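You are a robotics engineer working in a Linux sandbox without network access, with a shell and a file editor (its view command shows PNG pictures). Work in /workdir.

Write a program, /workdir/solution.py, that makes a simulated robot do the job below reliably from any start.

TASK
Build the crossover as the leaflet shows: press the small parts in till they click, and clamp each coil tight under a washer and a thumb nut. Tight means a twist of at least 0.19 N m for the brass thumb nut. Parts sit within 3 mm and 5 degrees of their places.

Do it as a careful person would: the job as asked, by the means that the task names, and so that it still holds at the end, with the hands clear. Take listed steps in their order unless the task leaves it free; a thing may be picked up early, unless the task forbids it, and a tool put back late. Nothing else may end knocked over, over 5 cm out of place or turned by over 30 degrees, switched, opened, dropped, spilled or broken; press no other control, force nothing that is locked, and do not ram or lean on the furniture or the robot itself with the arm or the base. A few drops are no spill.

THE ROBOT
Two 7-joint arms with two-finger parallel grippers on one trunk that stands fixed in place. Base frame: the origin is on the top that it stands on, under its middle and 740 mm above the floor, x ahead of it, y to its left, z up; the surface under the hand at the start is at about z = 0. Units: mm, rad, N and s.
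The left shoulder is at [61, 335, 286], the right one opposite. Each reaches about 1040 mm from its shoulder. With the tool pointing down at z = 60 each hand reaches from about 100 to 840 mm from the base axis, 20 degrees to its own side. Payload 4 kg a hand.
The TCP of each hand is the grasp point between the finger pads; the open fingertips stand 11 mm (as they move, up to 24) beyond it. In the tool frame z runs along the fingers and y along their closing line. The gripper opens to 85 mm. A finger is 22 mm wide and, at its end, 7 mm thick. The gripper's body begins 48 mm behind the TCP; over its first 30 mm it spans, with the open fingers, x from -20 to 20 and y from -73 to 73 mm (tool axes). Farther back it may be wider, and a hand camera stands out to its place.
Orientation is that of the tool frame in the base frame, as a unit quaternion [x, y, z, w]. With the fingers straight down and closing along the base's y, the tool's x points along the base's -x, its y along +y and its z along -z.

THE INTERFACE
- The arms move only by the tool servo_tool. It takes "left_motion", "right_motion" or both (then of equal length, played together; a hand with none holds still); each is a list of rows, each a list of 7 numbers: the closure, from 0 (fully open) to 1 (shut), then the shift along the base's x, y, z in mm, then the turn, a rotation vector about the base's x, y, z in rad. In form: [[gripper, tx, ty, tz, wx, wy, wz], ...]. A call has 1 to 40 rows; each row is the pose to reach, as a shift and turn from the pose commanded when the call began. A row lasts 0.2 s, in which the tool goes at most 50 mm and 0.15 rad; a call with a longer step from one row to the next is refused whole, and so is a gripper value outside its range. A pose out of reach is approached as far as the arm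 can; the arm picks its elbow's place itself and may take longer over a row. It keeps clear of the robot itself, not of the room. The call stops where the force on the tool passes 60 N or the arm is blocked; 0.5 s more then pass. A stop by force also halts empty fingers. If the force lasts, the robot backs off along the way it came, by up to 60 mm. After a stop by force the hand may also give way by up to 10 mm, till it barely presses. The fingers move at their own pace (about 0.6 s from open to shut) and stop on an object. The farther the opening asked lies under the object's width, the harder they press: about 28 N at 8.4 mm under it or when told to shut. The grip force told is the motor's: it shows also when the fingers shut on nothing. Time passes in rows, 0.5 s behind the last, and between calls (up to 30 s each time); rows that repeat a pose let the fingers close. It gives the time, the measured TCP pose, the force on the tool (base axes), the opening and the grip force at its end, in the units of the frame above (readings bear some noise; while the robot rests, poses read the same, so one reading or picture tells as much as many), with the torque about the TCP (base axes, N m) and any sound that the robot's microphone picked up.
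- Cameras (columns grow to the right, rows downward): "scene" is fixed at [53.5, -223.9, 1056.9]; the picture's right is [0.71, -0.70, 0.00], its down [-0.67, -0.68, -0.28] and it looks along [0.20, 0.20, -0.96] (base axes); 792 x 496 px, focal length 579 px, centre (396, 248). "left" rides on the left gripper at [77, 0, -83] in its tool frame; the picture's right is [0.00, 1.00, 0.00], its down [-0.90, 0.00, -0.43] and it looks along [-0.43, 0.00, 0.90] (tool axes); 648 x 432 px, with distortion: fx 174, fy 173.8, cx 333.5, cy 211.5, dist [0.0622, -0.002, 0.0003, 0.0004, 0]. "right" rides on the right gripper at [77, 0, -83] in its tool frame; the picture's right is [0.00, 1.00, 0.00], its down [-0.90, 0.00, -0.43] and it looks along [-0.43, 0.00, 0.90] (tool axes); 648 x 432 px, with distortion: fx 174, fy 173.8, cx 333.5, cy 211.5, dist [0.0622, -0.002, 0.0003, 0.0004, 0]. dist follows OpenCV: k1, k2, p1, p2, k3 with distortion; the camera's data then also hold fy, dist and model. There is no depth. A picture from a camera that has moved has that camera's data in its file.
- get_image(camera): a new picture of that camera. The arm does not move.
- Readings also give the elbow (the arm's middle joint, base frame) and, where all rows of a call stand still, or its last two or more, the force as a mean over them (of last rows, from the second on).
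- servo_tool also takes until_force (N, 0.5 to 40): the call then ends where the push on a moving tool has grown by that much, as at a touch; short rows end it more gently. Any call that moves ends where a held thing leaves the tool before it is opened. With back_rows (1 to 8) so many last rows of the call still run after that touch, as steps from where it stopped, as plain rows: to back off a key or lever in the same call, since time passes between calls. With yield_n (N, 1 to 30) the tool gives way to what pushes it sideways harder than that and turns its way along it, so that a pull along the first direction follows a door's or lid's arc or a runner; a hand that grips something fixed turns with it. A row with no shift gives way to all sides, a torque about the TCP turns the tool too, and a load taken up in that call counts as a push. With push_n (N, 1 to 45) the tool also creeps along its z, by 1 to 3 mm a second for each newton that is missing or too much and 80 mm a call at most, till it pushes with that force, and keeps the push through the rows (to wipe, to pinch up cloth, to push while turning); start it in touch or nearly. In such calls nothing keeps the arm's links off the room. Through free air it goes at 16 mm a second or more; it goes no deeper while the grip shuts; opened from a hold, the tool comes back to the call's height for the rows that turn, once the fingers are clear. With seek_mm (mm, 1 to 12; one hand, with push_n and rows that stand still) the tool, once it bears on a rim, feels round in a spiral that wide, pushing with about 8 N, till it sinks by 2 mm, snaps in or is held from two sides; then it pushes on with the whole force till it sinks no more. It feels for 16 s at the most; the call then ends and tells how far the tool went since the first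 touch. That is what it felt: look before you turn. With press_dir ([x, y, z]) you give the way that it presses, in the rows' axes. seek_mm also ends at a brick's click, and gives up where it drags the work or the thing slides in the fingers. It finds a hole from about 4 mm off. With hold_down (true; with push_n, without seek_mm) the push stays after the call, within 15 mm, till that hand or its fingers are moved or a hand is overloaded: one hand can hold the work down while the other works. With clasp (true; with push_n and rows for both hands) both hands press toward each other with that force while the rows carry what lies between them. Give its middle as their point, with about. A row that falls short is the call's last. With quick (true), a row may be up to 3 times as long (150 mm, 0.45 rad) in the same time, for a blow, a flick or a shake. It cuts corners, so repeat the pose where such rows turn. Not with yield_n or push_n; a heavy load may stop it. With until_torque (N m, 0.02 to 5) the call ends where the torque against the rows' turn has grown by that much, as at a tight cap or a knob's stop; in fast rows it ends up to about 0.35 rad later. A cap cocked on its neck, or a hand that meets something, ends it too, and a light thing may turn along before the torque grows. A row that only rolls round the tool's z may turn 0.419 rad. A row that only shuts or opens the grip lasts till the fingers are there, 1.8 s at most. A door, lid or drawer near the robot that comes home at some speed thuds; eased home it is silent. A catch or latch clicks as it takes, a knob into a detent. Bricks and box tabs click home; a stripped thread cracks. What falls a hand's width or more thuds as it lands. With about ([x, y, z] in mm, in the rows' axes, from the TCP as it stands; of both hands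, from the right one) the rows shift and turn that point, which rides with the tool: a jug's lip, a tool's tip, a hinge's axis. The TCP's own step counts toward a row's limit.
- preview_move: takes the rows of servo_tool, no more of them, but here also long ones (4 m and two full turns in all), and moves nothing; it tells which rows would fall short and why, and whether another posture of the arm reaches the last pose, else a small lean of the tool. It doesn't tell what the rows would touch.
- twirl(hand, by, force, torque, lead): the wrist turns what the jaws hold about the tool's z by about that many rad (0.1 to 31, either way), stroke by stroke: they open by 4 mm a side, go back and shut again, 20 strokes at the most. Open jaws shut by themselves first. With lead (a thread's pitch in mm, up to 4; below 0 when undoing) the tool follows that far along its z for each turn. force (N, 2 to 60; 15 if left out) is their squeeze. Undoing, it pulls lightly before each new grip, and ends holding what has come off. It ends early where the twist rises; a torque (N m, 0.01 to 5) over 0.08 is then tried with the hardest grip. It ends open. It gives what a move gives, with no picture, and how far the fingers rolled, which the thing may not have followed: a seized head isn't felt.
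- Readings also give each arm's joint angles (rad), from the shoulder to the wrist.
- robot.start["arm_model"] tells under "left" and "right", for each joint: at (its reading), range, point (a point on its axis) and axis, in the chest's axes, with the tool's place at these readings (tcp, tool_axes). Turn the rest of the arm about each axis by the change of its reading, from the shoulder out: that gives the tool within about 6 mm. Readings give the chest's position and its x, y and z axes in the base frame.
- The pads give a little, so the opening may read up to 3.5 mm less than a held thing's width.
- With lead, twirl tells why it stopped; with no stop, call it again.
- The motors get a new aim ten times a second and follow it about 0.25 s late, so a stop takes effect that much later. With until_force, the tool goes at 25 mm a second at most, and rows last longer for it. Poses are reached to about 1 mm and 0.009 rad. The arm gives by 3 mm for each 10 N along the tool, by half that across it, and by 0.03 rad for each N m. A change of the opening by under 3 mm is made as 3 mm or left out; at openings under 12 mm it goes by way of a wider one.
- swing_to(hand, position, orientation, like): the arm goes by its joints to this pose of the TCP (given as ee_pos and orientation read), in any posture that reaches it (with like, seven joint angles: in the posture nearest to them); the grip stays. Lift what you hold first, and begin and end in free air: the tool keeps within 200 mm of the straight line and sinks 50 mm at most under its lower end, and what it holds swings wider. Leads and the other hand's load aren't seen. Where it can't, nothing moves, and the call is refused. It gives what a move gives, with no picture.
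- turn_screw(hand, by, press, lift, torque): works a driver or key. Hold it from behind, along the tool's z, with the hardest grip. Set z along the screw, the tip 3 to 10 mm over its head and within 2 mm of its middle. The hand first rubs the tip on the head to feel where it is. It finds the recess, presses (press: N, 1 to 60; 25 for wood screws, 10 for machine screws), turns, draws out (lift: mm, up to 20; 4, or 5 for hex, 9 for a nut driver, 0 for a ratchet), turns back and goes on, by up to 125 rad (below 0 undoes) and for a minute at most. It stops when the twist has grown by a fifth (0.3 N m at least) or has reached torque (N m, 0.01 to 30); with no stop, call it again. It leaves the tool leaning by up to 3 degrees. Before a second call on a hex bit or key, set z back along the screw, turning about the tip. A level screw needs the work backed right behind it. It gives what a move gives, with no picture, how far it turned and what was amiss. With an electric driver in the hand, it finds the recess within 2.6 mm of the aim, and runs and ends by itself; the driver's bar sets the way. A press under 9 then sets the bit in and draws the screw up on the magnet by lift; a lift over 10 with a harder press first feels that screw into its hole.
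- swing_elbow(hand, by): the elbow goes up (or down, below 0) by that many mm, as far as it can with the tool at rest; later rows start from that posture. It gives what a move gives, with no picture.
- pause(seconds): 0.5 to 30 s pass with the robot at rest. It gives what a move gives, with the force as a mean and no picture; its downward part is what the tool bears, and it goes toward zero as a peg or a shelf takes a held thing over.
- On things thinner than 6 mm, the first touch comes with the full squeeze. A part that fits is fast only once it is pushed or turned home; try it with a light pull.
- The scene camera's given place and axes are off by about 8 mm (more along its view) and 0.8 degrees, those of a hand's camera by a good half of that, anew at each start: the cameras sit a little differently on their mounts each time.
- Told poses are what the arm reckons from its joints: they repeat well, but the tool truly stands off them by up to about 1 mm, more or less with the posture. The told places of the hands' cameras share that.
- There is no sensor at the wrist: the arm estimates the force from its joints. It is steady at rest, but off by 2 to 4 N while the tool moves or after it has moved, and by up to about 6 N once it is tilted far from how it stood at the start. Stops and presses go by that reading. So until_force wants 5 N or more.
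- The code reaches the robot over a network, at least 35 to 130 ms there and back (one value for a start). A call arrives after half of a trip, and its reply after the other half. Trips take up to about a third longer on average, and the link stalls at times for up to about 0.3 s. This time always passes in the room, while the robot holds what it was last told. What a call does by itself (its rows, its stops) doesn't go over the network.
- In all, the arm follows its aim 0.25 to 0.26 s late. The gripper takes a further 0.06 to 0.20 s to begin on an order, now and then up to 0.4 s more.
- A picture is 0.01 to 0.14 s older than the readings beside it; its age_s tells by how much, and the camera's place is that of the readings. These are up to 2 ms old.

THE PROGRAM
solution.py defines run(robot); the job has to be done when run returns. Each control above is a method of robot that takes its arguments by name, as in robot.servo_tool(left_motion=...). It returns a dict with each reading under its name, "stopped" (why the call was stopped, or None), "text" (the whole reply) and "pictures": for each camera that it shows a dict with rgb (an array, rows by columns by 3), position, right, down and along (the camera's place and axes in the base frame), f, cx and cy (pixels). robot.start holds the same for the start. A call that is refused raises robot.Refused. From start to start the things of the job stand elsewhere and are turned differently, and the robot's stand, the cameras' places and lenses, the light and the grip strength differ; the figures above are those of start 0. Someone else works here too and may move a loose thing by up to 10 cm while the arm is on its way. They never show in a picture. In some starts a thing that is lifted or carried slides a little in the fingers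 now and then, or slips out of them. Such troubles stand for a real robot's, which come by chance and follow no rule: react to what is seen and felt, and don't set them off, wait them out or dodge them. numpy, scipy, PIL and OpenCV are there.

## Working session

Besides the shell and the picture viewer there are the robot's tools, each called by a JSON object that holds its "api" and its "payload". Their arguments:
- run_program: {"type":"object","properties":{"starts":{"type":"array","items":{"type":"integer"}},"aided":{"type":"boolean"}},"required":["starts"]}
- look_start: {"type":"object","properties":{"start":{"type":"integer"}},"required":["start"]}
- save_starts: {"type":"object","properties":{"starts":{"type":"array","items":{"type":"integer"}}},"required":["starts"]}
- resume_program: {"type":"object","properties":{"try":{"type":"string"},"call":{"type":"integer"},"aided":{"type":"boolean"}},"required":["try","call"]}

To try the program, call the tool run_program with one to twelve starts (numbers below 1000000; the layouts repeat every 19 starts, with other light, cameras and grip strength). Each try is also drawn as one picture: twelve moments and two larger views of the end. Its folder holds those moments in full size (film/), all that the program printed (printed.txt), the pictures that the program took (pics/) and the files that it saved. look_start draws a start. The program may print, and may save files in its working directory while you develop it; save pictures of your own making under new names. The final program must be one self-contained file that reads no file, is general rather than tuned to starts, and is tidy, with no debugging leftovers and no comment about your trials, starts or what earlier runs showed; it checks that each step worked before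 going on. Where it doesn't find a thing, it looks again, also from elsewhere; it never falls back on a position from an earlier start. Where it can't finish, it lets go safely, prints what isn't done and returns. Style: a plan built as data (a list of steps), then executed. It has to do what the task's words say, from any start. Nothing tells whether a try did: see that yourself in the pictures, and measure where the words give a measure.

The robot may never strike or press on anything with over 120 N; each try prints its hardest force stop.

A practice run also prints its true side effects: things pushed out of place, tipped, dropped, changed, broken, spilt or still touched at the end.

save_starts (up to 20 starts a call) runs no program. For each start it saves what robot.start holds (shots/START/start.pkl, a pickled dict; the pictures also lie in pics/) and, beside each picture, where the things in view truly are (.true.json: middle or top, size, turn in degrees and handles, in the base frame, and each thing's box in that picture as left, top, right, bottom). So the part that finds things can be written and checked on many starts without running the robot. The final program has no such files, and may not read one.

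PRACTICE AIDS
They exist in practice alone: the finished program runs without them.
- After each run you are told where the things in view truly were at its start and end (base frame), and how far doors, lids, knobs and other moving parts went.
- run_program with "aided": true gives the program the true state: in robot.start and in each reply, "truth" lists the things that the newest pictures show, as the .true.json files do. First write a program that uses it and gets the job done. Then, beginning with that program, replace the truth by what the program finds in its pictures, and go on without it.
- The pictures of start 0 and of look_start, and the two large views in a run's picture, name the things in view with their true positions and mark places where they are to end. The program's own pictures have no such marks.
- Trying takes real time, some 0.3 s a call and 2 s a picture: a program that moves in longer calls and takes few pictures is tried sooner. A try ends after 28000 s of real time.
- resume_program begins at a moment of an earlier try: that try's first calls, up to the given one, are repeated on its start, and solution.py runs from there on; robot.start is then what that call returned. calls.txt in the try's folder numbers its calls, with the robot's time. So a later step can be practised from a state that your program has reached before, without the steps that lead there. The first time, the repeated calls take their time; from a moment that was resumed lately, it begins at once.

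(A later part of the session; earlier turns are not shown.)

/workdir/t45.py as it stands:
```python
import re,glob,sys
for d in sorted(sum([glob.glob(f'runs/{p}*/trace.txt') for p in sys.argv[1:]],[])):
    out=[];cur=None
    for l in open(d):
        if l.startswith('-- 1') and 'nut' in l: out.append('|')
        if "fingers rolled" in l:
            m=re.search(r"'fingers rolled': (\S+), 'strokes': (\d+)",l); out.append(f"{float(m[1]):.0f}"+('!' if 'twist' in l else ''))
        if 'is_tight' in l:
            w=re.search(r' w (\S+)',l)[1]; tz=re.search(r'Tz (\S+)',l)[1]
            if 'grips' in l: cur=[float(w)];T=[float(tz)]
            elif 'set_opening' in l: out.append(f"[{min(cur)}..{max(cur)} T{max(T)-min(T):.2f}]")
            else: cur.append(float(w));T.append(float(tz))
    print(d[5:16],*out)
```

```bash
cd /workdir && cat xf.py t50.py t44.py t49.py ed.py dev.py
```

```text
from dev import *
import time

@functools.cache
def attitudes(kind):
    """Turns spread over all the ways in which a fallen part may come to rest."""
    pitches = {"tube": (0, 1, 2, 4), "block": (0, 1, 4), "disc": range(9 if kind == NUT else 5)}[kind.shape]
    rolls = (0, 2, 4, 6) if kind.pitch else [0]
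    angles = grid(np.arange(0, 16, 0.8), pitches, rolls) * np.pi / 8
    return [spin(UP, yaw) @ spin((0, 1, 0), pitch) @ spin((1, 0, 0), roll) for yaw, pitch, roll in angles]

def outline_in(view, kind, place):
    return cv2.convexHull(view.project(apply(place, body_points(kind))).round().astype(np.int32))

def unexplained(view, colour, parts):
    """A colour's map without the known parts that have it, and without the hand."""
    values = view.colours[colour] * view.open_mask
    for part in parts:
        if part.kind.colour == colour or colour in ("coil","white"):
            cv2.fillConvexPoly(values, outline_in(view, part.kind, part.place), 0)
    return values.astype(np.float32) / 255

def outline_scores(view, values, kind, place, middles):
    """How well a colour fills a part's outline and ends there, with the part moved to each of these middles."""
    centre = view.project(place[:3, 3]).round().astype(int)
    outline = outline_in(view, kind, place) - centre
    reach = np.abs(outline).max() + 5
    inner = cv2.fillConvexPoly(np.zeros((2 * reach + 1,) * 2, np.float32), (outline + reach).astype(np.int32), 1)
    rim = cv2.dilate(inner, np.ones((9, 9))) - inner
    window = cv2.getRectSubPix(values, (2 * reach + 61,) * 2, centre.tolist())
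    response = cv2.matchTemplate(window, inner / inner.sum() - 0.7 * rim / rim.sum(), cv2.TM_CCORR)
    return view.sample(view.project(middles)[None] - centre + 30, response)[0]

def near_views(views, point, count=4):
    def quality(view):
        way = view.eye - point
        return view.sample(view.project(point + ring(15,0,8))[None], view.open_mask).mean() ** 3 * way[2] / (way @ way)
    out=[]
    for v in sorted(views, key=quality, reverse=True):
        if all(np.linalg.norm(v.eye-u.eye)>40 for u in out): out.append(v)
    return out[:count]

def fit_fallen(world, views, kind, site, known, keep=6):
    maps = [unexplained(view, kind.colour, known) for view in views]
    middles = site * (1, 1, 0) + grid(np.arange(-15, 16, 3), np.arange(-15, 16, 3), np.arange(6, 52, 3))
    floor = world.support(middles)
    rough = []
    for turn in attitudes(kind):
        scores = np.mean([outline_scores(view, values, kind, frame(site, turn), middles) for view, values in zip(views, maps)], axis=0)
        scores -= middles[:, 2] + (body_points(kind) @ turn[2]).min() < floor - (12 if kind.size[0]>40 else 6)
        rough.append((scores.max(), frame(middles[scores.argmax()], turn)))
    rough.sort(key=lambda pair: -pair[0])
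    starts=[]
    for s,place in rough:
        if all(cdist(apply(place,body_points(kind)),apply(o,body_points(kind))).min(axis=1).max()>4 for _,o in starts): starts.append((s,place))
        if len(starts)==keep: break
    moves = moves_of(kind, np.eye(3), [3] * 3, [0.2] * 3)
    fits=[]
    for s,place in starts:
        sc,place=fit_part(views, kind, place, moves)
        fits.append((sc,place))
    place=max(fits,key=lambda f:f[0])[1]
    turns=[frame((0,0,0),spin((1,0,0),k*np.pi/2)) for k in (range(4) if kind.pitch else (0,2) if kind==NUT else [0])]
    sc,place=max((fit_part(views,kind,place@t,moves) for t in turns),key=lambda f:f[0])
    fill=[float(outline_scores(view, values, kind, place, place[None,:3,3])[0]) for view, values in zip(views, maps)]
    return sc,np.mean(fill),place,rough[0][0]

def sites(world, views, kind, known, area=((-190,190),(-150,150))):
    best=0
    for z in (8,16,24,32,40):
        points=plan_points(world.board,*area,0,3); points[...,2]=world.support(points)+z
        total=weights=1e-6
        for view in views:
            values=cv2.GaussianBlur(unexplained(view,kind.colour,known),(0,0),1)
            way=view.eye-points; w=unit(way)[...,2]**3/(way*way).sum(axis=2)*4e4; px=view.project(points); w=w*view.sample(px,view.open_mask)
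            total=total+w*np.sqrt(view.sample(px,values)); weights=weights+w
        plan=cv2.GaussianBlur((total/(weights+0.2)).astype(np.float32),(0,0),min(kind.size)/3/3)
        if z==8: best=plan; P=points.copy()
        else: m=plan>best; best=np.maximum(best,plan); P[m]=points[m]
    peaks=(best==cv2.dilate(best,np.ones((11,11))))&(best>.25)
    o=np.argsort(-best[peaks]); return P[peaks][o],best[peaks][o]
from xf import *
from t44 import CASES
from t49 import world_at
cache={}; ims=[]; res=[]
for s,n,p,vi in CASES[int(sys.argv[1])::2]:
    if s not in cache: cache={s:load(f'030_start{s}')}
    L,vs=cache[s]; P=apply(L['cal']['left'][1],p); kind=next(k for k in KIND.values() if n in k.name)
    def there(v): return any(kind_of(o)==kind and np.linalg.norm(o['centre']-P)<3 for o in truths(v))
    V=[v for v in vs[vi:] if there(v) and v.caller=='look_over' and v.step<=vs[vi].step+1][:25]
    if not V: continue
    w=world_at(L,V[-1]); known=[q for q in w.parts if q.fitting or q.kind!=kind]
    t=time.time(); S,val=sites(w,V,kind,known); out=[]
    for site,x in list(zip(S,val))[:4]:
        U=near_views(V,site); sc,fill,pl,r=fit_fallen(w,U,kind,site,known); c=apply(pl,[0,0,-4 if kind.pitch else 0])
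        out.append((sc+fill*.5,f"{'*' if np.linalg.norm(c-P)<8 else ''}{x:.2f}/{r:.2f}/{fill:.2f}/{sc:.2f}",pl,U,c))
    if not out: print(s,n,'no site'); continue
    b=max(out,key=lambda o:o[0]); pl=b[2]
    print(s,n,len(V),len(S),f'{time.time()-t:.0f}s',(b[4]-P).round(),[o[1] for o in out],flush=True)
    v=b[3][0]; ims.append(crop(v,pl[:3,3],40,3,[(apply(pl,visible_lines(kind,apply(inverse(pl),v.eye))[0]),(0,0,255))],text=f'{s} {n} {b[1]}')); res.append((s,n,p,vi,pl))
pickle.dump((ims,res),open(f'v/f{sys.argv[1]}.pkl','wb'))
from dev import *
CASES=[(43,'blue',(3,7,20),25),(43,'yellow',(81,-48,22),128),(44,'resistor',(114,-34,22),53),(44,'terminal',(-123,35,24),110),(44,'large',(67,25,39),143),(44,'thumb',(-97,-41,24),277),
(46,'yellow',(63,22,32),29),(46,'terminal',(-54,-44,21),274),(46,'large',(0,7,42),275),(47,'yellow',(-3,53,20),30),(47,'fuse',(-76,-39,16),70),(47,'small',(14,91,20),145),(47,'thumb',(-89,-35,23),393),
(48,'yellow',(146,32,19),33),(48,'small',(-51,-47,32),190),(49,'resistor',(-153,52,11),60),(49,'fuse',(-29,-17,18),70),(49,'large',(-32,104,27),120),(49,'small',(87,-30,28),218),(49,'washer',(55,72,16),322),
(51,'large',(-39,-59,39),85),(51,'terminal',(-75,0,26),65),(52,'resistor',(-10,35,22),45),(52,'fuse',(-7,41,37),61),(53,'resistor',(-148,24,11),51),(53,'washer',(-70,-3,26),102),(53,'thumb',(-54,62,24),252),(47,'washer',(11,26,30),250)]
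if __name__=='__main__':
    ims=[];cache={}
    for s,n,p,vi in CASES:
        if s not in cache: cache={s:load(f'030_start{s}')}
        L,vs=cache[s]; P=apply(L['cal']['left'][1],p)
        v=min(vs[vi:vi+2],key=lambda v:np.linalg.norm(v.eye-P))
        ims.append(crop(v,P,40,3,text=f'{s} {n} {p}'))
    sheet(ims,7)
from dev import *
from t44 import CASES
import time
def world_at(L,v,without=None):
    w=world_of(L)
    for n,p,f in v.parts:
        q=Part(KIND[n],p); q.fitting=f; w.parts.append(q)
    return w
if __name__=='__main__':
  cache={}
  for s,n,p,vi in CASES:
    if s not in cache: cache={s:load(f'030_start{s}')}
    L,vs=cache[s]; P=apply(L['cal']['left'][1],p); kind=next(k for k in KIND.values() if n in k.name); V=vs[vi:vi+2]
    w=world_at(L,V[0]); hid=Obstacles(w.furniture()+[q.solid() for q in w.parts if q.fitting])
    out=[]
    for k,pl in guesses(w,V,hid):
        if k==kind and np.linalg.norm(pl[:2,3]-P[:2])<25:
            seen=sight_at(w,V,k,pl,hid); out.append(seen and (round(float(seen.score),2),(seen.place[:3,3]-P).round().tolist()))
    print(s,n,p,[int(np.linalg.norm((v.eye-P)[:2])) for v in V],[v.caller for v in V][0],out,flush=True)
def sub(f, a, b, n=1):
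    s=open(f).read(); assert s.count(a)==n,(f,a,s.count(a)); open(f,'w').write(s.replace(a,b))
def between(f,a,b,new):
    s=open(f).read(); i=s.index(a); j=s.index(b,i) if b else len(s); open(f,'w').write(s[:i]+new+s[j:])
J,G,A,V,H,W,P,PL,B=['src/%s.py'%n for n in '10_job 20_geom 30_arm 40_vision 50_hand 55_world 57_parts 60_plan 70_build'.split()]
import pickle,cv2,numpy as np,json,glob,sys,os
import core
from core import *
np.set_printoptions(suppress=True,linewidth=180,precision=2)
exec(open('/workdir/xtruth.py').read())
KIND={s.kind.name:s.kind for s in PLAN}
def load(run):
    L=pickle.load(open(f'/workdir/runs/{run}/log.pkl','rb'))
    files=[f for f in sorted(glob.glob(f'/workdir/runs/{run}/pics/*.png'),key=lambda f:int(os.path.basename(f).split('_')[0])) if not os.path.basename(f).startswith('000')]
    files=files[len(files)-len(L['views']):]
    vs=[]
    for d,f in zip(L['views'],files):
        assert d['hand'] in f,(d['hand'],f)
        v=View.__new__(View); v.__dict__.update(d); v.file=f; v.rgb=np.ascontiguousarray(cv2.imread(f)[...,::-1]); v.mount=L['cal'][d['hand']][0]; v.board=L['cal'][d['hand']][1]; vs.append(v)
    for h in ('left','right'):
        b=bench_colour([v for v in vs if v.hand==h and v.caller=='calibrate_hand'] or [v for v in vs if v.hand==h],L['cal'][h][1])
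        for v in vs:
            if v.hand==h: v.bench=b
    return L,vs
def bgr(v): return np.ascontiguousarray(v.rgb[...,::-1].clip(0,255).astype(np.uint8))
def sheet(ims,cols,out='v/a.png'):
    H=max(i.shape[0] for i in ims);W=max(i.shape[1] for i in ims)
    ims=[cv2.copyMakeBorder(i,0,H-i.shape[0],0,W-i.shape[1],0) for i in ims]
    while len(ims)%cols: ims.append(np.zeros_like(ims[0]))
    cv2.imwrite(out,np.vstack([np.hstack(ims[i:i+cols]) for i in range(0,len(ims),cols)]))
def crop(v,point,half=50,sc=3,marks=(),text=''):
    c=v.project(np.array(point,float)); M=np.array([[-sc,0,sc*(c[0]+half)],[0,-sc,sc*(c[1]+half)]])
    im=cv2.warpAffine(bgr(v),M,(2*half*sc,2*half*sc),flags=cv2.INTER_CUBIC)
    for pts,col in marks:
        for p in (pts if np.shape(pts)[-1]==2 else v.project(pts)).reshape(-1,2): cv2.circle(im,tuple(int(round(x*16)) for x in M@np.r_[p,1]),12,col,-1,cv2.LINE_AA,4)
    for k,t in enumerate(text.split('\n')): cv2.putText(im,t,(2,12+13*k),0,.42,(0,255,255),1)
    return im
def ray(v,px):
    K=np.array([[v.focal[0],0,v.centre[0]],[0,v.focal[1],v.centre[1]],[0,0,1]])
    u=cv2.undistortPointsIter(np.array([[px]],float),K,v.dist,None,None,(3,50,1e-9))[0,0]
    d=(v.tool@v.mount)[:3,:3]@np.r_[u,1]; return d/np.linalg.norm(d)
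def tri(vs,pxs):
    A=np.zeros((3,3));b=np.zeros(3)
    for v,p in zip(vs,pxs):
        d=ray(v,p);M=np.eye(3)-np.outer(d,d);A+=M;b+=M@v.eye
    x=np.linalg.solve(A,b); return x,[np.round(v.project(x)-p,1).tolist() for v,p in zip(vs,pxs)]
RUNS=sorted([os.path.basename(p) for p in glob.glob('/workdir/runs/02[23]_start*') if p[-11:]!='022_start12'],key=lambda r:int(r.split('start')[1]))
def truths(v): return v.truth['things'] if isinstance(v.truth,dict) else v.truth or []
def true_parts(vs):
    out=[]
    for v in vs:
        for o in truths(v):
            if kind_of(o):
                p=truth_part(o)
                if all(np.linalg.norm(q.middle-p.middle)>6 for q in out): out.append(p)
    return out
def world_of(L):
    w=World(L['cal']['left'][1]); w.leaflet,w.leaflet_half=L['leaflet'],LEAFLET_HALF+3; return w
COLS=[(120,120,120),(0,0,255),(0,170,0),(255,0,0),(0,160,255),(200,0,200),(160,160,0),(0,0,0)]
def scatter(sets,xr,yr,label='',size=600):
    im=np.full((size,size,3),255,np.uint8); f=lambda x,y:(int((x-xr[0])/(xr[1]-xr[0])*size),int((yr[1]-y)/(yr[1]-yr[0])*size))
    st=lambda r:0.1 if r[1]-r[0]<1.6 else 0.5
    for x in np.arange(np.ceil(xr[0]/st(xr))*st(xr),xr[1],st(xr)): cv2.line(im,f(x,yr[0]),f(x,yr[1]),(225,)*3); cv2.putText(im,f'{x:.1f}',(f(x,0)[0]-10,size-4),0,.4,0)
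    for y in np.arange(np.ceil(yr[0]/st(yr))*st(yr),yr[1],st(yr)): cv2.line(im,f(xr[0],y),f(xr[1],y),(225,)*3); cv2.putText(im,f'{y:.1f}',(2,f(0,y)[1]+4),0,.4,0)
    for i,(k,x,y) in enumerate(sets):
        for a,b in zip(x,y): cv2.circle(im,f(a,b),1,COLS[i],-1)
    for i,(k,x,y) in enumerate(sets): cv2.putText(im,k,(size-130,16+14*i),0,.45,COLS[i])
    cv2.putText(im,label,(40,14),0,.5,0); return im
```

```bash
cd /workdir && cat xdrop.py xlog.py xspy.py xtruth.py xres.py mkres.py t42.py p15.sh; ls runs | tail -5; ls runs/031* | head -30
```

```text
# ---- stress: each part is let fall once over the board
_over2, _dropped, _do3 = Builder.over_seat, set(), Builder.do
def _over3(self, hand, step):
    if step not in _dropped:
        _dropped.add(step); rng = np.random.default_rng(int(abs(hand.board[0, 3] * 1000)) + PLAN.index(step))
        for _ in range(20):
            at = apply(hand.board, (rng.uniform(-115, 115), rng.uniform(-80, 80), 0)); goals = seat_poses(step, hand.board, hand.held)
            goals = [np.r_[g[:2] + at[:2] - apply(hand.board, step.seat)[:2], g[2] - step.seat[2] + 82, g[3] + rng.uniform(-.8, .8), g[4] + rng.uniform(-.3, .1), rng.uniform(-.15, .15)] for g in goals]
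            if self.travel(hand, goals, 5):
                _note('DROP', step.kind.name, apply(inverse(hand.board), (hand.tool @ hand.held)[:3, 3]).round())
                hand.set_opening(min(85, hand.opening + 20)); hand.set_opening(0)
    return _over2(self, hand, step)
Builder.over_seat = _over3
def _do4(self, step):
    try: _do3(self, step)
    except Failure as f: print('FAILED', step.kind.name, step.fitting, f); _note('FAILED', step.kind.name)
Builder.do = _do4
PLAN_ALL = PLAN
Builder.screw_on = Builder.slide_on

# ---- logging of every view, for offline work
import pickle, sys, time as _time
np.set_printoptions(suppress=True, linewidth=200, precision=2)
LOG = dict(views=[], notes=[])
_look = Hand.look
def _logged_look(self):
    reply = self.rig.robot.get_image(camera=self.name)
    v = View(reply["pictures"][self.name], self.tool[:3, 3], self.opening, self.mount, self.bench)
    v.truth = reply.get("truth"); v.index = len(LOG['views']) + 1
    d = {k: x for k, x in vars(v).items() if k != 'rgb'}
    b = BUILDER[0]
    d.update(hand=self.name, caller=sys._getframe(1).f_code.co_name, part=self.part and self.part.kind.name, held=self.held, time=self.rig.readings['time'],
             board=self.board, step=STEP[0], parts=b.world and [(p.kind.name, p.place.copy(), p.fitting) for p in b.world.parts],
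             other=self.other.angles, angles=self.angles)
    LOG['views'].append(d)
    return v
Hand.look = _logged_look
BUILDER, STEP = [None], [None]
_init = Builder.__init__
def _init2(self, robot):
    _init(self, robot); BUILDER[0] = self
Builder.__init__ = _init2
_do = Builder.do
def _do2(self, step):
    STEP[0] = PLAN.index(step); print(f"-- {STEP[0]} {step.kind.name} t={self.rig.readings['time']:.0f} view {len(LOG['views'])} call {_N[0]}", file=_TR, flush=True); _do(self, step)
Builder.do = _do2
_pick = Builder.pick
def _pick2(self, move):
    print(f"   pick {move.hand.name} at {move.part.middle.round(0)} yaw/tilt {move.grasp.pose[3:5]} w {move.grasp.width} rank {move.grasp.rank:.1f} rest {None if move.rest is None else move.rest[:2, 3].round(0)}", file=_TR, flush=True)
    return _pick(self, move)
Builder.pick = _pick2
_run = run
def run(robot):
    t0 = _time.time()
    try:
        _run(robot)
    finally:
        b = BUILDER[0]
        LOG['cal'] = {h.name: (h.mount, h.board) for h in b.rig.hands}; LOG['bench'] = {h.name: h.bench for h in b.rig.hands}
        LOG['leaflet'] = b.world and b.world.leaflet
        LOG['start'] = {k: v for k, v in robot.start.items() if k != 'pictures'}
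        pickle.dump(LOG, open('log.pkl', 'wb'))
        print('real', round(_time.time() - t0), 's; sim', b.rig.readings['time'])
_TR = open('trace.txt', 'w'); _N = [0]
_call = Rig.call
def _call2(self, control, **a):
    _N[0] += 1; _t = _time.time()
    try: r = _call(self, control, **a)
    except Trouble as e:
        print(_N[0], control, 'REFUSED', e, file=_TR, flush=True); raise
    h = next(x for x in self.hands if a.get('hand') == x.name or f'{x.name}_motion' in a)
    f = sys._getframe(1); chain = []
    while f and len(chain) < 6: chain.append(f.f_code.co_name); f = f.f_back
    rows = a.get(f'{h.name}_motion')
    print(_N[0], f"{r['time']:.1f}", f'[{_time.time() - _t:.1f}]', h.name[0], '<'.join(c for c in chain if c[0] not in '_<' and c not in ('call', 'servo')), rows and (len(rows), np.array(rows[-1])), {k: v for k, v in a.items() if k in ('until_force', 'push_n', 'seek_mm', 'until_torque')} or '',
          '->', h.pose, 'j7', round(h.angles[6], 1), 'w', h.opening, 'F', h.reading('contact_force'), 'Tz', h.reading('wrist_torque')[2], r['stopped'] or '', r.get('heard') or '',
          {k: v for k, v in r.items() if k not in KNOWN and 'mean' not in k and 'allow' not in k} or '', file=_TR, flush=True)
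    return r
KNOWN = {f'{h}_{k}' for h in ('left', 'right') for k in ('ee_pos', 'orientation', 'contact_force', 'wrist_torque', 'grip_width', 'grasp_force', 'joint angles', 'elbow')} | {'time', 'stopped', 'text', 'pictures', 'truth', 'chest position', 'chest axes', 'heard'}
Rig.call = _call2
_look2 = Hand.look
def _logged_look2(self):
    _N[0] += 1; v = _look2(self); LOG['views'][-1].update(call=_N[0], caller=sys._getframe(1).f_code.co_name); return v
Hand.look = _logged_look2

def _tinit2(self, *a):
    Exception.__init__(self, *a); print('TROUBLE', *a, file=_TR, flush=True)
Trouble.__init__ = _tinit2

# ---- spies: what perception concluded, beside the truth where it is given
import resource as _res
def _truths(view): return view.truth['things'] if isinstance(view.truth, dict) else view.truth or []
def _off(view, kind, place):
    c = apply(place, [0, 0, -4 if kind.pitch else 0])
    o = min([o for o in _truths(view) if kind_of(o) == kind], key=lambda o: np.linalg.norm(o['centre'] - c), default=None)
    return o and f"true{np.round(view.tool[:3, :3].T @ (o['centre'] - c), 1)} tilt {o['tilt']}"
def _note(*a): print('   ', *a, file=_TR, flush=True)
_mc, _up, _fi, _fc = measure_carried, update_parts, Builder.feel_in, Builder.over_seat
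def _delta(a, b): return np.round(b[:3, 3] - a[:3, 3], 1)
def measure_carried(view, kind, held):
    r = _mc(view, kind, held); _note('CARRIED', kind.name, _delta(held, r), _off(view, kind, view.tool @ r)); return r
def _over(self, hand, step):
    g = _fc(self, hand, step); _note('GOAL', step.kind.name, g.round(2).tolist()); return g
Builder.over_seat = _over
def update_parts(world, views):
    before = {id(p): (p, p.place.copy()) for p in world.parts}; t = _time.process_time(); _up(world, views)
    ch = [f"{'?' * p.doubted}{p.kind.name}{' new' + str(p.middle.round(0)) if id(p) not in before else ''}" for p in world.parts
          if p.doubted or id(p) not in before or np.linalg.norm(p.middle - before[id(p)][1][:3, 3]) > 3]
    _note('UPDATE', len(views), f'{_time.process_time() - t:.1f}s', f'{_res.getrusage(0).ru_maxrss >> 10}MB', ch if before else '', dict((k.name, n) for k, n in world.missing().items()) or '')

KINDS={'blue cap':BLUE,'yellow cap':YELLOW,'red cap':RED,'fuse':FUSE,'resistor':RESISTOR,'plug':PLUG,'large copper':LARGE_COIL,'small copper':SMALL_COIL,'clamp washer':WASHER,'thumb nut':NUT}
def kind_of(o): return next((k for n,k in KINDS.items() if n in o['name']),None)
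def truth_part(o):
    k=kind_of(o); c=np.array(o['centre']); y=np.radians(o['yaw'])
    if k.shape=='block':
        P=level_frame(*c,y)@frame((0,0,0),spin((1,0,0),np.radians(o['tilt'])))@frame((0,0,4))
        if abs(o['tilt']-90)<3: P[2,3]=round((c[2]-k.size[1]/2)/12)*12+k.size[1]/2
    else:
        P=level_frame(*c,y); h=k.size[2]/2; z=round((c[2]-h)/12)*12+h
        if abs(z-c[2])<.8: P[2,3]=z
        elif k.shape=='tube' and c[2]-h<11: P=P@frame((0,0,0),spin((0,1,0),-np.radians(o['tilt'])))
    return Part(k,P)

def resume_builder(robot, log):
    robot.start.setdefault('arm_model', log['arm_model'])
    b = Builder(robot)
    for h in b.rig.hands: (h.mount, h.board), h.bench = log['cal'][h.name], log['bench'][h.name]
    b.world = World(b.rig.hands[0].board); b.planner = Planner(b.rig, b.world)
    for h in b.rig.hands: b.choose_berth(h)
    b.world.leaflet, b.world.leaflet_half = log['leaflet'], LEAFLET_HALF + 6
    kinds = {s.kind.name: s.kind for s in PLAN}
    for name, place, fitting in log['parts']:
        p = Part(kinds[name], place); p.fitting = fitting; b.world.parts.append(p)
    if log['part']:
        h = next(h for h in b.rig.hands if h.name == log['hand']); h.held = log['held']; h.closure = 1.0
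        h.part = min(b.world.loose(kinds[log['part']]), key=lambda p: np.linalg.norm(p.middle - log['taken'])); h.origin = h.part.place
    STEP[0] = log['step']
    return b
def _run(robot):
    b = resume_builder(robot, STATE)
    first = STATE['step']; hand = next((h for h in b.rig.hands if h.part), None)
    if hand:
        step, part = PLAN[first], hand.part
        try:
            getattr(b, step.action)(hand, step); part.place, part.fitting, part.doubted = hand.board @ frame(step.seat), step.fitting, False; first += 1
        except Trouble as t: print('Trouble', t)
    try:
        for step in PLAN[first:STATE['until']]: b.do(step)
    except Failure as t: print('Stopped', t)
    b.stand_clear()
"""mkres.py RUN CALL [UNTIL]: writes xstate.py, the state of a run at its first picture from that call on"""
import pickle,sys,base64
L=pickle.load(open(f'runs/{sys.argv[1]}/log.pkl','rb')); call=int(sys.argv[2])
V=L['views']; i=next((i for i,v in enumerate(V) if v.get('call',0)>=call),len(V)-1); v=V[i]
d=dict(arm_model=L['start']['arm_model'],cal=L['cal'],bench=L['bench'],leaflet=L['leaflet'],parts=v['parts'],step=v['step'],call=call,until=int(sys.argv[3]) if len(sys.argv)>3 else 99,
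       part=v['part'] if v['call']==call else None,hand=v['hand'],held=v['held'],taken=V[i-1]['tool'][:3,3])
print('from view at call',v.get('call'),'step',v['step'],v['caller'],d['part'])
open('xstate.py','w').write(f"\nimport pickle,base64\nSTATE = pickle.loads(base64.b64decode({base64.b64encode(pickle.dumps(d))!r}))\n_N[0] = STATE['call']\n")
"""t42.py PREFIX: one line for each dropped part"""
from dev import *
import re
for d in sorted(glob.glob(f'runs/{sys.argv[1]}*')):
    run=os.path.basename(d); L=pickle.load(open(d+'/log.pkl','rb')); B=inverse(L['cal']['left'][1]); V=L['views']
    txt=open(d+'/trace.txt').read()
    for blk in re.split(r'\n(?=-- )',txt)[1:]:
        m=re.match(r'-- (\d+) (.*?) t=\d+ view (\d+)',blk); i=int(m[1]); kind=PLAN[i].kind
        if 'DROP' not in blk and 'FAILED' not in blk: continue
        lost=''
        if 'DROP' in blk:
            call=int(re.findall(r'\n(\d+) ',blk[:blk.index('DROP')])[-1]); at=np.array(eval(re.sub(r'(?<=\.)\s+',',',re.search(r'DROP .*?(\[.*?\])',blk)[1])))
            v=next((v for v in V if v['call']>call),None); T=v and (v['truth']['things'] if isinstance(v['truth'],dict) else v['truth']) or []
            pv=[w for w in V if w['call']<call][-1]; known=[p[1][:3,3] for p in pv['parts'] if p[0]==kind.name and (p[2] or np.linalg.norm(p[1][:3,3]-pv['tool'][:3,3])>70)]
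            c=[o for o in T if kind_of(o)==kind and all(np.linalg.norm(o['centre']-k)>12 for k in known)]
            o=min(c,key=lambda o:np.linalg.norm(apply(B,o['centre'])-at),default=None)
            lost=f"{apply(B,o['centre']).round().astype(int)} tilt {o['tilt']} v{V.index(v) if False else [k for k,w in enumerate(V) if w is v][0]}" if o else 'out of view'
        tr=Counter(re.sub(r'the |there is |'+kind.name+' ?','',t)[:28] for t in re.findall(r'TROUBLE (.*)',blk)[('DROP' in blk):])
        if 'other' in ''.join(tr) or 'way out' in ''.join(tr): continue
        if tr or 'FAILED' in blk or '-a' in sys.argv: print(run[-2:],i,kind.name[:8],lost,'FAILED' if 'FAILED' in blk else 'ok',dict(tr) or '')
(python3 t15.py 0 1 2 3 4 5 6 7 8 > v/c1.txt & python3 t15.py 9 10 11 12 13 14 15 16 > v/c2.txt; wait; cat v/c1.txt v/c2.txt)
031_start61
031_start62
031_start63
031_start64
031_start65
runs/031_start54:
calls.txt
film
film.png
log.pkl
pics
printed.txt
solution.py
trace.txt

runs/031_start55:
calls.txt
film
film.png
log.pkl
pics
printed.txt
solution.py
trace.txt

runs/031_start56:
calls.txt
film
film.png
log.pkl
pics
printed.txt
solution.py
trace.txt
```

View /workdir/v/a.png

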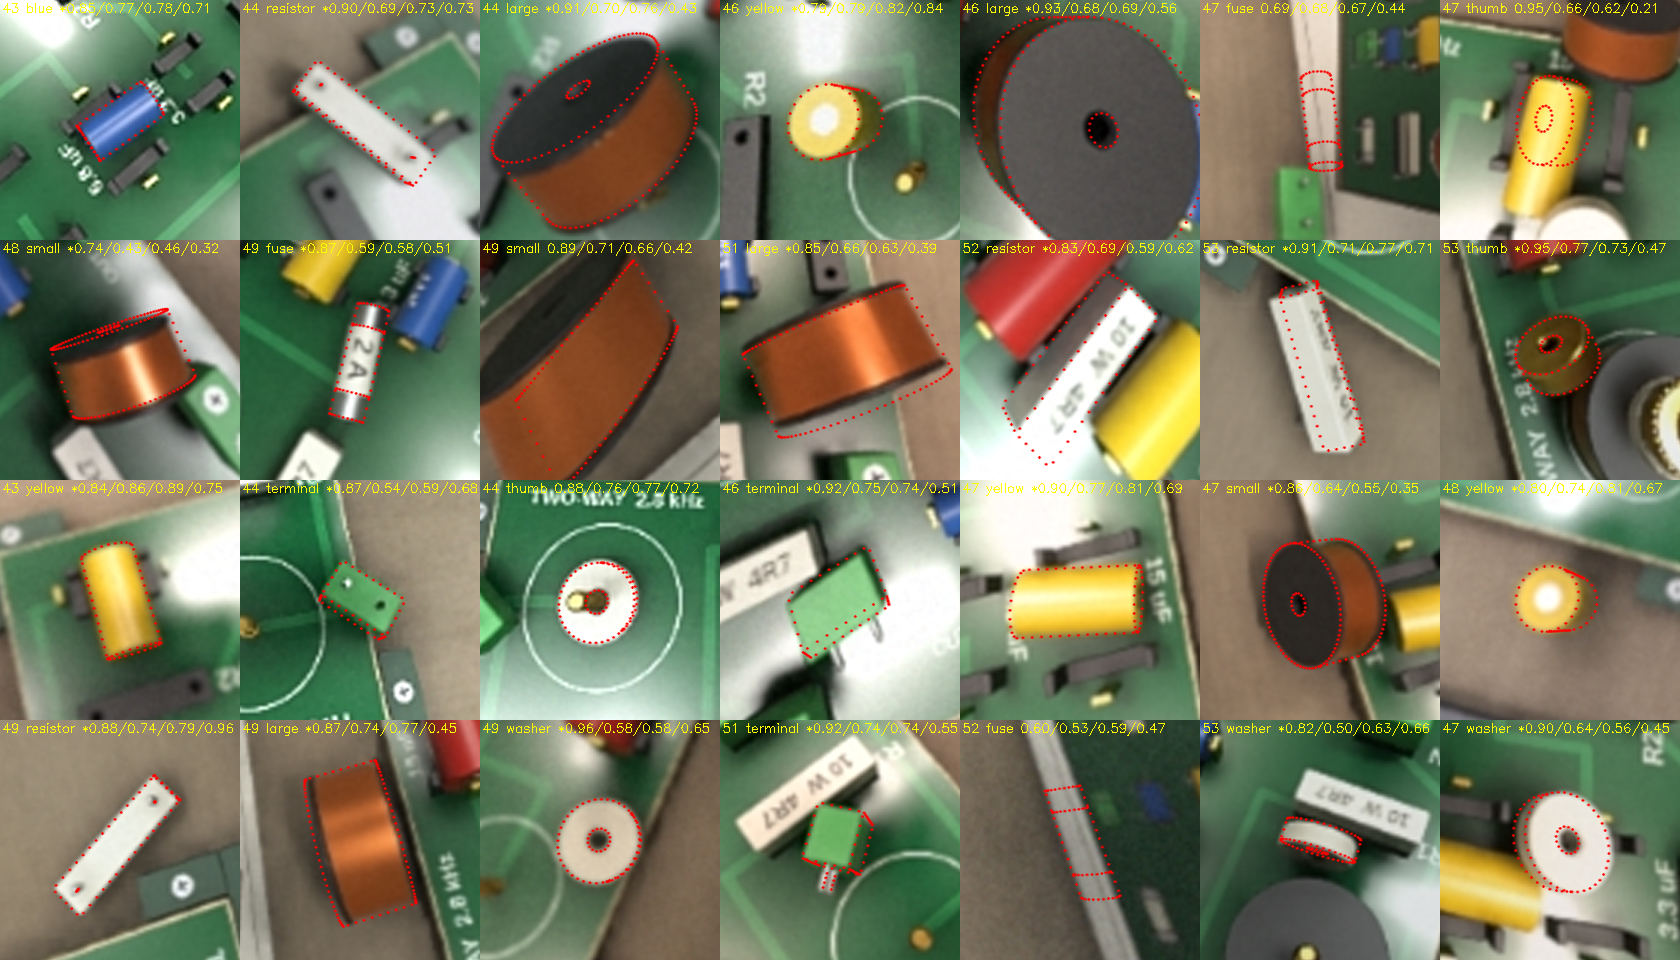

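```bash
cd /workdir && python3 t42.py 030; python3 t42.py 030 -a | wc -l; cat t34.py t39.py t40.py; cat fake.py | head -120; cat fk.sh
```

```text
43 0 blue cap [ 3  7 20] tilt 132 v25 FAILED {'no is to be seen': 5}
43 1 yellow c [ 81 -48  22] tilt 141 v128 FAILED {'no safe way to take ': 5}
43 3 resistor [-68 -34  19] tilt 90 v146 ok {'swing_to was refused: it fou': 1, "doesn't click in": 1}
43 4 resistor [-85 -45  23] tilt 180 v156 FAILED {"doesn't click in": 4, 'no safe way to take ': 1}
43 7 terminal [-81 118   8] tilt 90 v188 ok {'slipped out of fingers': 1, 'swing_to was refused: it fou': 1}
43 8 large co [  86 -165   13] tilt 0 v194 ok {'no safe way to take ': 1}
44 0 blue cap [  5 -52  19] tilt 120 v25 ok {'swing_to was refused: it fou': 2}
44 3 resistor [-80 110   6] tilt 90 v42 ok {"fingers didn't get squarely": 1}
44 4 resistor [114 -34  22] tilt 180 v53 FAILED {'no safe way to take ': 5}
44 5 fuse [ 65 -74  17] tilt 23 v81 ok {"fingers didn't get squarely": 1}
44 6 terminal [-123   35   24] tilt 180 v110 FAILED {'no safe way to take ': 1, 'slipped out of fingers': 1, "fingers didn't get squarely": 3}
44 7 terminal  FAILED {"fingers didn't get squarely": 6}
44 8 large co [67 25 39] tilt 50 v143 FAILED {'no is to be seen': 5}
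44 9 small co [92 69 21] tilt 0 v246 FAILED {"doesn't find its way in": 5}
44 11 washer  FAILED {'no safe way to take ': 6}
44 12 thumb nu [-97 -41  24] tilt 90 v277 FAILED {'slipped out of fingers': 1, "fingers didn't get squarely": 4}
44 13 thumb nu [-97 -41  24] tilt 90 v294 ok {"fingers didn't get squarely": 1}
46 1 yellow c [63 22 32] tilt 90 v29 FAILED {'no safe way to take ': 5}
46 3 resistor [ 48 107  24] tilt 87 v47 ok {'fingers met something on way': 1}
46 5 fuse  FAILED {'no safe way to take ': 4, "fingers didn't get squarely": 2}
46 7 terminal [-54 -44  21] tilt 90 v274 FAILED {'no is to be seen': 3, 'no safe way to take ': 1, 'slipped out of fingers': 1}
46 8 large co [ 0  7 42] tilt 9 v275 FAILED 
46 10 washer [45 45 17] tilt 0 v338 ok {'fingers met something on way': 1}
46 11 washer  FAILED {'no safe way to take ': 6}
46 12 thumb nu [-31 -53  21] tilt 0 v360 ok {'slipped out of fingers': 1}
47 1 yellow c [-3 53 20] tilt 122 v30 FAILED {'no safe way to take ': 5}
47 2 red capa  FAILED {'no safe way to take ': 6}
47 4 resistor [-90  55  17] tilt 90 v60 ok {"doesn't click in": 1, 'swing_to was refused: it fou': 1}
47 5 fuse [-76 -39  16] tilt 30 v70 FAILED {'no safe way to take ': 5}
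47 6 terminal [-30 149  11] tilt 180 v102 ok {'slipped out of fingers': 1}
47 7 terminal  FAILED {'no safe way to take ': 6}
47 9 small co [14 91 20] tilt 58 v145 FAILED {'no is to be seen': 5}
47 11 washer  FAILED {'no is to be seen': 6}
47 13 thumb nu [-89 -35  23] tilt 90 v393 FAILED {'no safe way to take ': 5}
48 1 yellow c [146  32  19] tilt 90 v33 FAILED {'no safe way to take ': 5}
48 2 red capa [-246 -438   13] tilt 116 v44 FAILED {'no is to be seen': 5}
48 3 resistor [-91 -19  24] tilt 0 v144 ok {'slipped out of fingers': 1}
48 4 resistor [-43 -63  19] tilt 90 v153 ok {'slipped out of fingers': 1}
48 7 terminal [ 78 114   8] tilt 90 v179 ok {'slipped out of fingers': 1}
48 9 small co [-51 -47  32] tilt 90 v190 FAILED {'no is to be seen': 5}
48 11 washer  FAILED {'no is to be seen': 6}
49 4 resistor [-153   52   11] tilt 180 v60 FAILED {'slipped out of fingers': 1, 'no safe way to take ': 4}
49 5 fuse [-29 -17  18] tilt 9 v70 FAILED {'no safe way to take ': 5}
49 7 terminal  FAILED {'no safe way to take ': 6}
49 8 large co [-32 104  27] tilt 90 v120 FAILED {'no is to be seen': 5}
49 9 small co [ 87 -30  28] tilt 18 v218 FAILED {'no is to be seen': 5}
49 11 washer [55 72 16] tilt 0 v322 FAILED {'no safe way to take ': 5}
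51 4 resistor [-74  23  19] tilt 90 v53 ok {'slipped out of fingers': 1}
51 7 terminal  FAILED {'no safe way to take ': 6}
51 8 large co [-39 -59  39] tilt 90 v85 FAILED {'no is to be seen': 5}
52 4 resistor  FAILED {'no safe way to take ': 6}
52 5 fuse [-7 41 37] tilt 139 v61 FAILED {'no is to be seen': 5}
52 7 terminal [ 126 -141    8] tilt 90 v176 ok {'swing_to was refused: it fou': 1}
52 9 small co [ -47 -155   10] tilt 180 v189 ok {'slipped out of fingers': 1}
52 13 thumb nu  FAILED {'no is to be seen': 6}
53 4 resistor [-148   24   11] tilt 70 v51 FAILED {'no safe way to take ': 3, "fingers didn't get squarely": 2}
53 7 terminal [-48  -1  20] tilt 90 v81 ok {'slipped out of fingers': 1}
53 11 washer  FAILED {'no is to be seen': 6}
53 13 thumb nu [-54  62  24] tilt 55 v252 FAILED {'no safe way to take ': 5}
126
from dev import *
class R:
    class Refused(Exception): pass
def builder(run, poses, vi=-1):
    L,vs=load(run); v=vs[vi]; r=R(); r.start=dict(L['start']); b=Builder(r)
    for h in b.rig.hands: (h.mount,h.board)=L['cal'][h.name]
    b.world=world_of(L); b.planner=Planner(b.rig,b.world)
    for h in b.rig.hands: b.choose_berth(h)
    for n,p,f in v.parts:
        q=Part(KIND[n],p); q.fitting=f; b.world.parts.append(q)
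    def put(h,q,w):
        T=h.chain.forward(q)[0]; d=b.rig.readings
        d[h.name+'_ee_pos']=T[:3,3]; d[h.name+'_orientation']=Rotation.from_matrix(T[:3,:3]).as_quat(); d[h.name+'_joint angles']=q; d[h.name+'_grip_width']=w
    h=next(h for h in b.rig.hands if h.name==v.hand); put(h.other,v.other,85); q=v.angles; p0=tool_pose(h.chain.forward(q)[0])
    for p in between([p0]+[facing_like(np.array(p,float),p0) for p in poses[0]]): q=h.chain.reach(q,tool_frame(p)); assert q is not None,p
    put(h,q,poses[1]); return b,h
if __name__=='__main__':
    b,h=builder('025_start31',([[300.6,-349.5,94.6,2.58,-1.04,0],[237.9,-378.3,141.7,2.21,-0.81,0.17]],0))
    sp=b.space(h,0); print(h.angles,h.chain.low,h.chain.high,h.berth,h.other.angles,h.other.berth); print('gap',sp.posture_gap(h.angles),sp.gap(h.pose),sp.posture_gap(h.berth))
    for r in sp.aloft(h.pose): print(r,sp.follow(h.angles,h.pose,r,4))
    for w in sp.ways(h.angles,h.berth): print([sp.can_swing(*l) for l in zip([h.angles]+w,w)],[round(sp.posture_gap(x)) for x in w])
    b,h=builder('025_start33',([[206,-17,58.5,2.1,-0.92,0]],56))
    sp=b.space(h,56); print(h.angles,h.berth,h.other.angles,h.other.berth); print('gap',sp.posture_gap(h.angles),sp.gap(h.pose),sp.posture_gap(h.berth))
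    for r in sp.aloft(h.pose): print(r,sp.follow(h.angles,h.pose,r,4))
    for w in sp.ways(h.angles,h.berth): print([sp.can_swing(*l) for l in zip([h.angles]+w,w)],[round(sp.posture_gap(x)) for x in w])
import pickle,sys,time
from core import *
np.set_printoptions(suppress=True,linewidth=160,precision=2)
def restore(f):
    rd,w,step,hs=pickle.load(open(f,'rb'))
    class R: start=rd
    b=Builder(R); b.world=w; b.planner=Planner(b.rig,w)
    for h,d in zip(b.rig.hands,hs): h.__dict__.update(d)
    return b,step
if __name__=='__main__':
  for f in sys.argv[1:]:
    b,step=restore(f); w=b.world; P=b.planner
    print(f,'board',w.board[:2,3],heading(w.board[:3,0]),'leaflet',w.leaflet[:2,3])
    for part in w.loose(step.kind):
        print(part.kind.name,part.middle,'near:',[(q.kind.name,(q.middle-part.middle).round()) for q in w.parts if q is not part and np.linalg.norm(q.middle-part.middle)<90], 'furn',round(Obstacles(w.furniture()).clearance(with_radius(part.middle[None],0))))
        for h in b.rig.hands:
            G=P.grasps(h,part,part,lambda x:True); print(' ',h.name,'in reach',sum(in_reach(h,p) for p,_,_ in grasp_poses(part)),'grasps',len(G))
            for g in G[:8]:
                sp=Space(h,P.obstacles(h,part,more=(part.solid(),BENCH_TOP)),g.opening); hv=raised(g.pose,HOVER)
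                print('    ',g.pose,round(g.rank,1),'endings',len(sp.endings(hv,lambda e:sp.follow(e,hv,g.pose,-np.inf))),[(a.round(2),round(sp.arm_gap(a))) for a in h.chain.postures(g.pose)],'route',bool(P.approach(h,part,part,g)))
from dev import *
import re
for f in sorted(glob.glob(f'runs/{sys.argv[1]}_*/trace.txt')):
    ls=open(f).read().split('\n'); L=None
    for i,l in enumerate(ls):
        if 'slipped out' in l:
            if L is None: L=pickle.load(open(f[:-9]+'log.pkl','rb')); Bd=L['cal']['left'][1]
            m=re.search(r'^(\d+) (\S+) \S+ ([lr]) (\S+).*-> \[([^\]]*)\]',ls[i-1]); p=np.array(m[5].split(),float)
            g=next(x for x in ls[i::-1] if 'grips<pick' in x); t0=float(g.split()[1])
            nxt=next((x for x in ls[i:] if x.startswith('   pick')),''); q=re.search(r'at \[([^\]]*)\]',nxt)
            print(f[5:17],m[1],l[12:].split(' slipped')[0],m[4].split('<')[:3],f'{float(m[2])-t0:.1f}s',apply(inverse(Bd),p[:3]).round(),'->',q and apply(inverse(Bd),np.array(q[1].split(),float)).round(),nxt[nxt.find('rank'):])
"""Kinematic stand-in for the robot, to try the planner on all layouts."""
import os,sys,time,io,contextlib,pickle,numpy as np,core
from core import *
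with contextlib.redirect_stdout(io.StringIO()):
    from t5 import things,bpose
np.set_printoptions(suppress=True,linewidth=160,precision=2)
exec(open('/workdir/xtruth.py').read())
class Fake:
    class Refused(Exception): pass
    def __init__(s,n):
        s.start=pickle.load(open(f'shots/{n}/start.pkl','rb')); s.r={k:v for k,v in s.start.items() if k!='pictures'}
        s.ch={h:Chain(s.start,h) for h in('left','right')}; s.q={h:np.array(s.start[h+'_joint angles']) for h in s.ch}; s.t=0; s.calls=0; s.pics=0
        s.T={h:frame(s.r[h+'_ee_pos'],Rotation.from_quat(s.r[h+'_orientation']).as_matrix()) for h in s.ch}; s.width=None
    def out(s,h,**k):
        s.r=dict(s.r,stopped=None,heard='snap'); s.r.update(k); s.calls+=1
        s.r[h+'_ee_pos']=s.T[h][:3,3].tolist(); s.r[h+'_orientation']=Rotation.from_matrix(s.T[h][:3,:3]).as_quat().tolist(); s.r[h+'_joint angles']=s.q[h].tolist(); return s.r
    def servo_tool(s,left_motion=None,right_motion=None,**k):
        h='left' if left_motion else 'right'; rows=left_motion or right_motion; T0=s.T[h].copy(); assert len(rows)<=40
        c=s.ch[h]; lo,hi=c.low,c.high; c.allows=lambda q:(q>lo).all() and (q<hi).all()
        for r in rows:
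            T=frame(T0[:3,3]+r[1:4],cv2.Rodrigues(np.array(r[4:]))[0]@T0[:3,:3])
            assert np.linalg.norm(T[:3,3]-s.T[h][:3,3])<=50 and np.linalg.norm(turn_between(T[:3,:3],s.T[h][:3,:3]))<=.15
            q=c.reach(s.q[h],T)
            if q is None: print('   UNREACHABLE',h,tool_pose(T),s.q[h]); break
            s.q[h],s.T[h]=q,T; s.t+=.2
        c.low,c.high=lo,hi; s.t+=.5
        w=85*(1-rows[-1][0])
        if w>1: s.width=None
        s.r[h+'_grip_width']=s.width if w<1 and s.width else w
        return s.out(h)
    def swing_to(s,hand,position,orientation,like):
        s.t+=.7+np.abs(np.array(like)-s.q[hand]).max()/.345
        s.q[hand]=np.array(like); s.T[hand]=frame(position,Rotation.from_quat(orientation).as_matrix())
        assert np.linalg.norm(s.ch[hand].forward(s.q[hand])[0][:3,3]-position)<3
        return s.out(hand)
    def twirl(s,hand,**k): return s.out(hand,stopped='twist',**{'fingers rolled':99})
def trial(n,seed=0):
    rng=np.random.default_rng(seed*100+n); rob=Fake(n); bp=bpose(n); B=level_frame(bp[0],bp[1],0,bp[2]); TH=things(n)
    def look(h): rob.pics+=1; return type('V',(),{})()
    core.Hand.look=look; core.find_board=lambda v:B; core.calibrate=lambda v,b:(CAMERA_MOUNT,B); core.bench_colour=lambda v,b:None
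    lf=[o for o in TH if o['name']=='leaflet' and abs(apply(inverse(B),o['centre'])[0])<200]
    core.find_leaflet=lambda w,v: level_frame(*lf[0]['centre'][:2],0,np.radians(lf[0]['yaw'])) if lf else B@frame((0,240,0))
    parts=[truth_part(o) for o in TH if kind_of(o)]
    def upd(w,v):
        for p in w.parts: p.doubted=False
        if not w.parts:
            w.parts=parts
            for p in parts if seed else []:
                for _ in range(50):
                    q=p.middle+rng.uniform(20,100)*level(rng.uniform(0,6.28)); P=resting_place(p.kind,q[0],q[1],rng.uniform(0,6.28))
                    pts=apply(P,outer_points(p.kind)); hs=set(w.support(pts)); l=apply(inverse(B),q)
                    if len(hs)>1 or hs=={12} and l[0]<150: continue
                    P[2,3]+=hs.pop(); pts=with_radius(apply(P,part_balls(p.kind)[:,:3]),0); pts[:,2]=np.maximum(pts[:,2],P[2,3])
                    others=Obstacles(w.solids(p)); 
                    if others.clearance(pts)>(CLR if P[2,3]-min(p.kind.size)/2<6 else 4) and q[0]>60 and -500<l[0]<430 and l[1]>-400: p.place=P; break
    core.update_parts=upd; core.measure_carried=lambda v,k,h:h; core.Builder.is_tight=lambda s,h:True
    b=Builder(rob); t0=time.time(); b.measure_bench(); b.find_parts(); notes=[]
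    ch=b.planner.choose; last=[0]
    def choose(step):
        t=time.time(); m=ch(step)
        if m is None:
            pickle.dump((b.rig.readings,b.world,step,[{k:v for k,v in vars(h).items() if k!='rig'} for h in b.rig.hands]),open(f'v/fail_{n}_{seed}_{step.kind.name[:4]}.pkl','wb')); raise KeyError(f'{time.time()-t:.0f}s')
        last[0]=m.grasp.width
        if m.rest is not None or m.grasp.rank<2.5 or time.time()-t>5:
            notes.append(f"{'' if m.rest is None else '*'}{step.kind.name.split()[0][:4]}"+(f"(r{m.grasp.rank:.1f})" if m.grasp.rank<2.5 else '')+(f'[{time.time()-t:.0f}s]' if time.time()-t>5 else ''))
        return m
    b.planner.choose=choose
    def seto(h,o):
        if o==0: rob.width=last[0]
        SO(h,o)
    core.Hand.set_opening=seto
    for step in PLAN:
        if not b.world.loose(step.kind): notes.append('none'); continue
        try: b.do(step)
        except (Failure,KeyError) as t:
            p=b.world.loose(step.kind)[0]; notes.append(f'FAIL {t} {step.kind.name} {p.middle}'); b.world.parts.remove(p); b.world.parts.append(q:=Part(p.kind,B@frame(step.seat))); q.fitting=step.fitting
    b.stand_clear()
    print(n,seed,f'{time.time()-t0:.0f}s sim {rob.t:.0f}',' '.join(notes),flush=True)
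SO=core.Hand.set_opening; CLR=float(os.environ.get('CLR',8))
if __name__=='__main__':
    for seed in sys.argv[1].split(','):
        for n in sys.argv[2:]:
            try: trial(int(n),int(seed))
            except Failure as e: print(n,'CRASH',e)
export OPENBLAS_NUM_THREADS=1; cd /workdir; ./build.sh
timeout 560 python3 fake.py $1 0 1 2 3 4 5 6 7 8 9 > v/f1.txt 2>&1 &
timeout 560 python3 fake.py $1 10 11 12 13 14 15 16 17 18 > v/f2.txt 2>&1; wait; cat v/f1.txt v/f2.txt | uniq | cut -c1-420
```

```bash
cd /workdir && for p in 024 025 026 027 028 029 031; do python3 t40.py $p; done | cut -c1-190; ls runs | cut -c1-3 | uniq -c | tail -12
```

```text
024_start19/ 447 terminal plug ['swing', 'drive', 'carry'] 61.2s [-40. -66. 111.] -> [-70. -67.  21.] rank 2.6 rest [260. -20.]
024_start24/ 236 terminal plug ['swing', 'drive', 'carry'] 13.1s [ 122. -168.   98.] -> [ 123. -167.    8.] rank 3.9 rest None
024_start24/ 323 terminal plug ['swing', 'drive', 'carry'] 50.8s [ 37. -45. 138.] -> [141. -55.  16.] rank 2.0 rest None
025_start31/ 257 terminal plug ['swing', 'drive', 'carry'] 5.5s [ 257. -289.  142.] -> None 
025_start32/ 336 terminal plug ['swing', 'drive', 'carry'] 6.3s [  64. -149.   98.] -> [-108. -154.    8.] rank 1.9 rest [210.  60.]
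025_start34/ 357 small coil ['swing', 'drive', 'carry'] 4.0s [-364.  -29.  101.] -> [-314.  -75.   10.] rank 5.0 rest None
025_start38/ 132 yellow capacitor ['swing', 'drive', 'carry'] 18.5s [ 357. -170.  103.] -> [ 358. -172.   10.] rank 4.9 rest None
025_start38/ 152 yellow capacitor ['swing', 'drive', 'carry'] 5.7s [212. -29. 105.] -> [173. -52.  22.] rank 4.9 rest None
025_start38/ 204 red capacitor ['swing', 'drive', 'carry'] 6.0s [ 99.  92. 105.] -> [ 14. 116.  13.] rank 3.9 rest None
025_start39/ 138 red capacitor ['swing', 'drive', 'carry'] 8.4s [ 47.  56. 106.] -> [ 47. 117.  13.] rank 4.9 rest None
025_start40/ 574 thumb nut ['swing', 'drive', 'carry'] 3.1s [-194. -185.  100.] -> [-197. -186.    8.] rank 5.0 rest None
031_start56/ 283 terminal plug ['go', 'drive', 'carry'] 2.3s [388. 175.  97.] -> [257. 169.   8.] rank 4.6 rest [260. -20.]
031_start58/ 369 small coil ['swing', 'drive', 'carry'] 5.1s [-160. -113.  102.] -> [-136. -148.   10.] rank 5.0 rest None
031_start59/ 331 terminal plug ['swing', 'drive', 'carry'] 3.0s [388. -73.  98.] -> [392. -59.   8.] rank 3.9 rest None
031_start60/ 72 blue capacitor ['swing', 'drive', 'carry'] 7.6s [ 63. -20. 102.] -> [ 79. -42.  20.] rank -0.0 rest [171.  31.]
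031_start62/ 327 small coil ['rise', 'pick', 'make_move'] 1.6s [-313. -234.   66.] -> [-312. -239.    9.] rank 4.3 rest [179. 259.]
031_start63/ 93 yellow capacitor ['swing', 'drive', 'carry'] 5.6s [127.  65. 104.] -> [172.  92.  10.] rank 1.5 rest [260.  60.]
031_start64/ 94 yellow capacitor ['swing', 'drive', 'carry'] 3.5s [241.  91. 102.] -> [271.  82.  22.] rank 4.9 rest None
031_start64/ 109 yellow capacitor ['swing', 'drive', 'carry'] 7.8s [ 32.  30. 102.] -> [91. 22. 22.] rank 1.6 rest None
031_start65/ 312 terminal plug ['swing', 'drive', 'carry'] 3.6s [ 355. -121.   76.] -> [ 364. -105.   13.] rank 1.3 rest [ 169. -180.]
      1 020
      1 021
      6 022
     12 023
     12 024
     12 025
      1 026
      1 027
      1 028
      1 029
     10 030
     12 031
```

```bash
cd /workdir && cp -r src src_bak4 && python3 t45.py 031 | cut -c1-200; grep -h twirl runs/031_start65/trace.txt | cut -c1-420
```

```text
031_start54 | 16 16 6! [25.2..26.0 T0.43] | 16 16 6! [25.2..26.0 T0.49]
031_start55 | 16 16 7! [25.2..26.0 T0.28] | 16 16 6! [25.2..26.0 T0.36]
031_start56
031_start57 | 16 16 6! [25.2..26.0 T0.43] | 16 16 6! [25.2..26.0 T0.55]
031_start58 | 16 16 6! [25.2..26.0 T0.39] | 16 16 6! [25.2..26.0 T0.34]
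031_start59 | 17 16 5! [25.2..26.0 T0.56] | 16 16 6! [25.2..26.0 T0.52]
031_start60 | 16 16 6! [25.2..26.0 T0.36] | 16 16 6! [25.2..26.0 T0.27]
031_start61 | 16 16 6! [25.2..26.0 T0.47] | 16 16 6! [25.2..26.0 T0.44]
031_start62 | 16 16 7! [25.2..26.0 T0.26] | 16 16 10! [25.2..26.0 T0.38]
031_start63 | 16 16 6! [25.1..26.0 T0.38] | 16 16 6! [25.1..26.0 T0.54]
031_start64 | 16 16 6! [25.3..26.0 T0.43] | 16 16 6! [25.3..26.0 T0.26]
031_start65 | 16 16 6! [25.3..25.9 T0.43] 0! [25.3..25.9 T0.48] 0! [25.3..25.9 T0.38] 0! [25.3..25.9 T0.50] 0! [25.3..25.9 T0.53]
```

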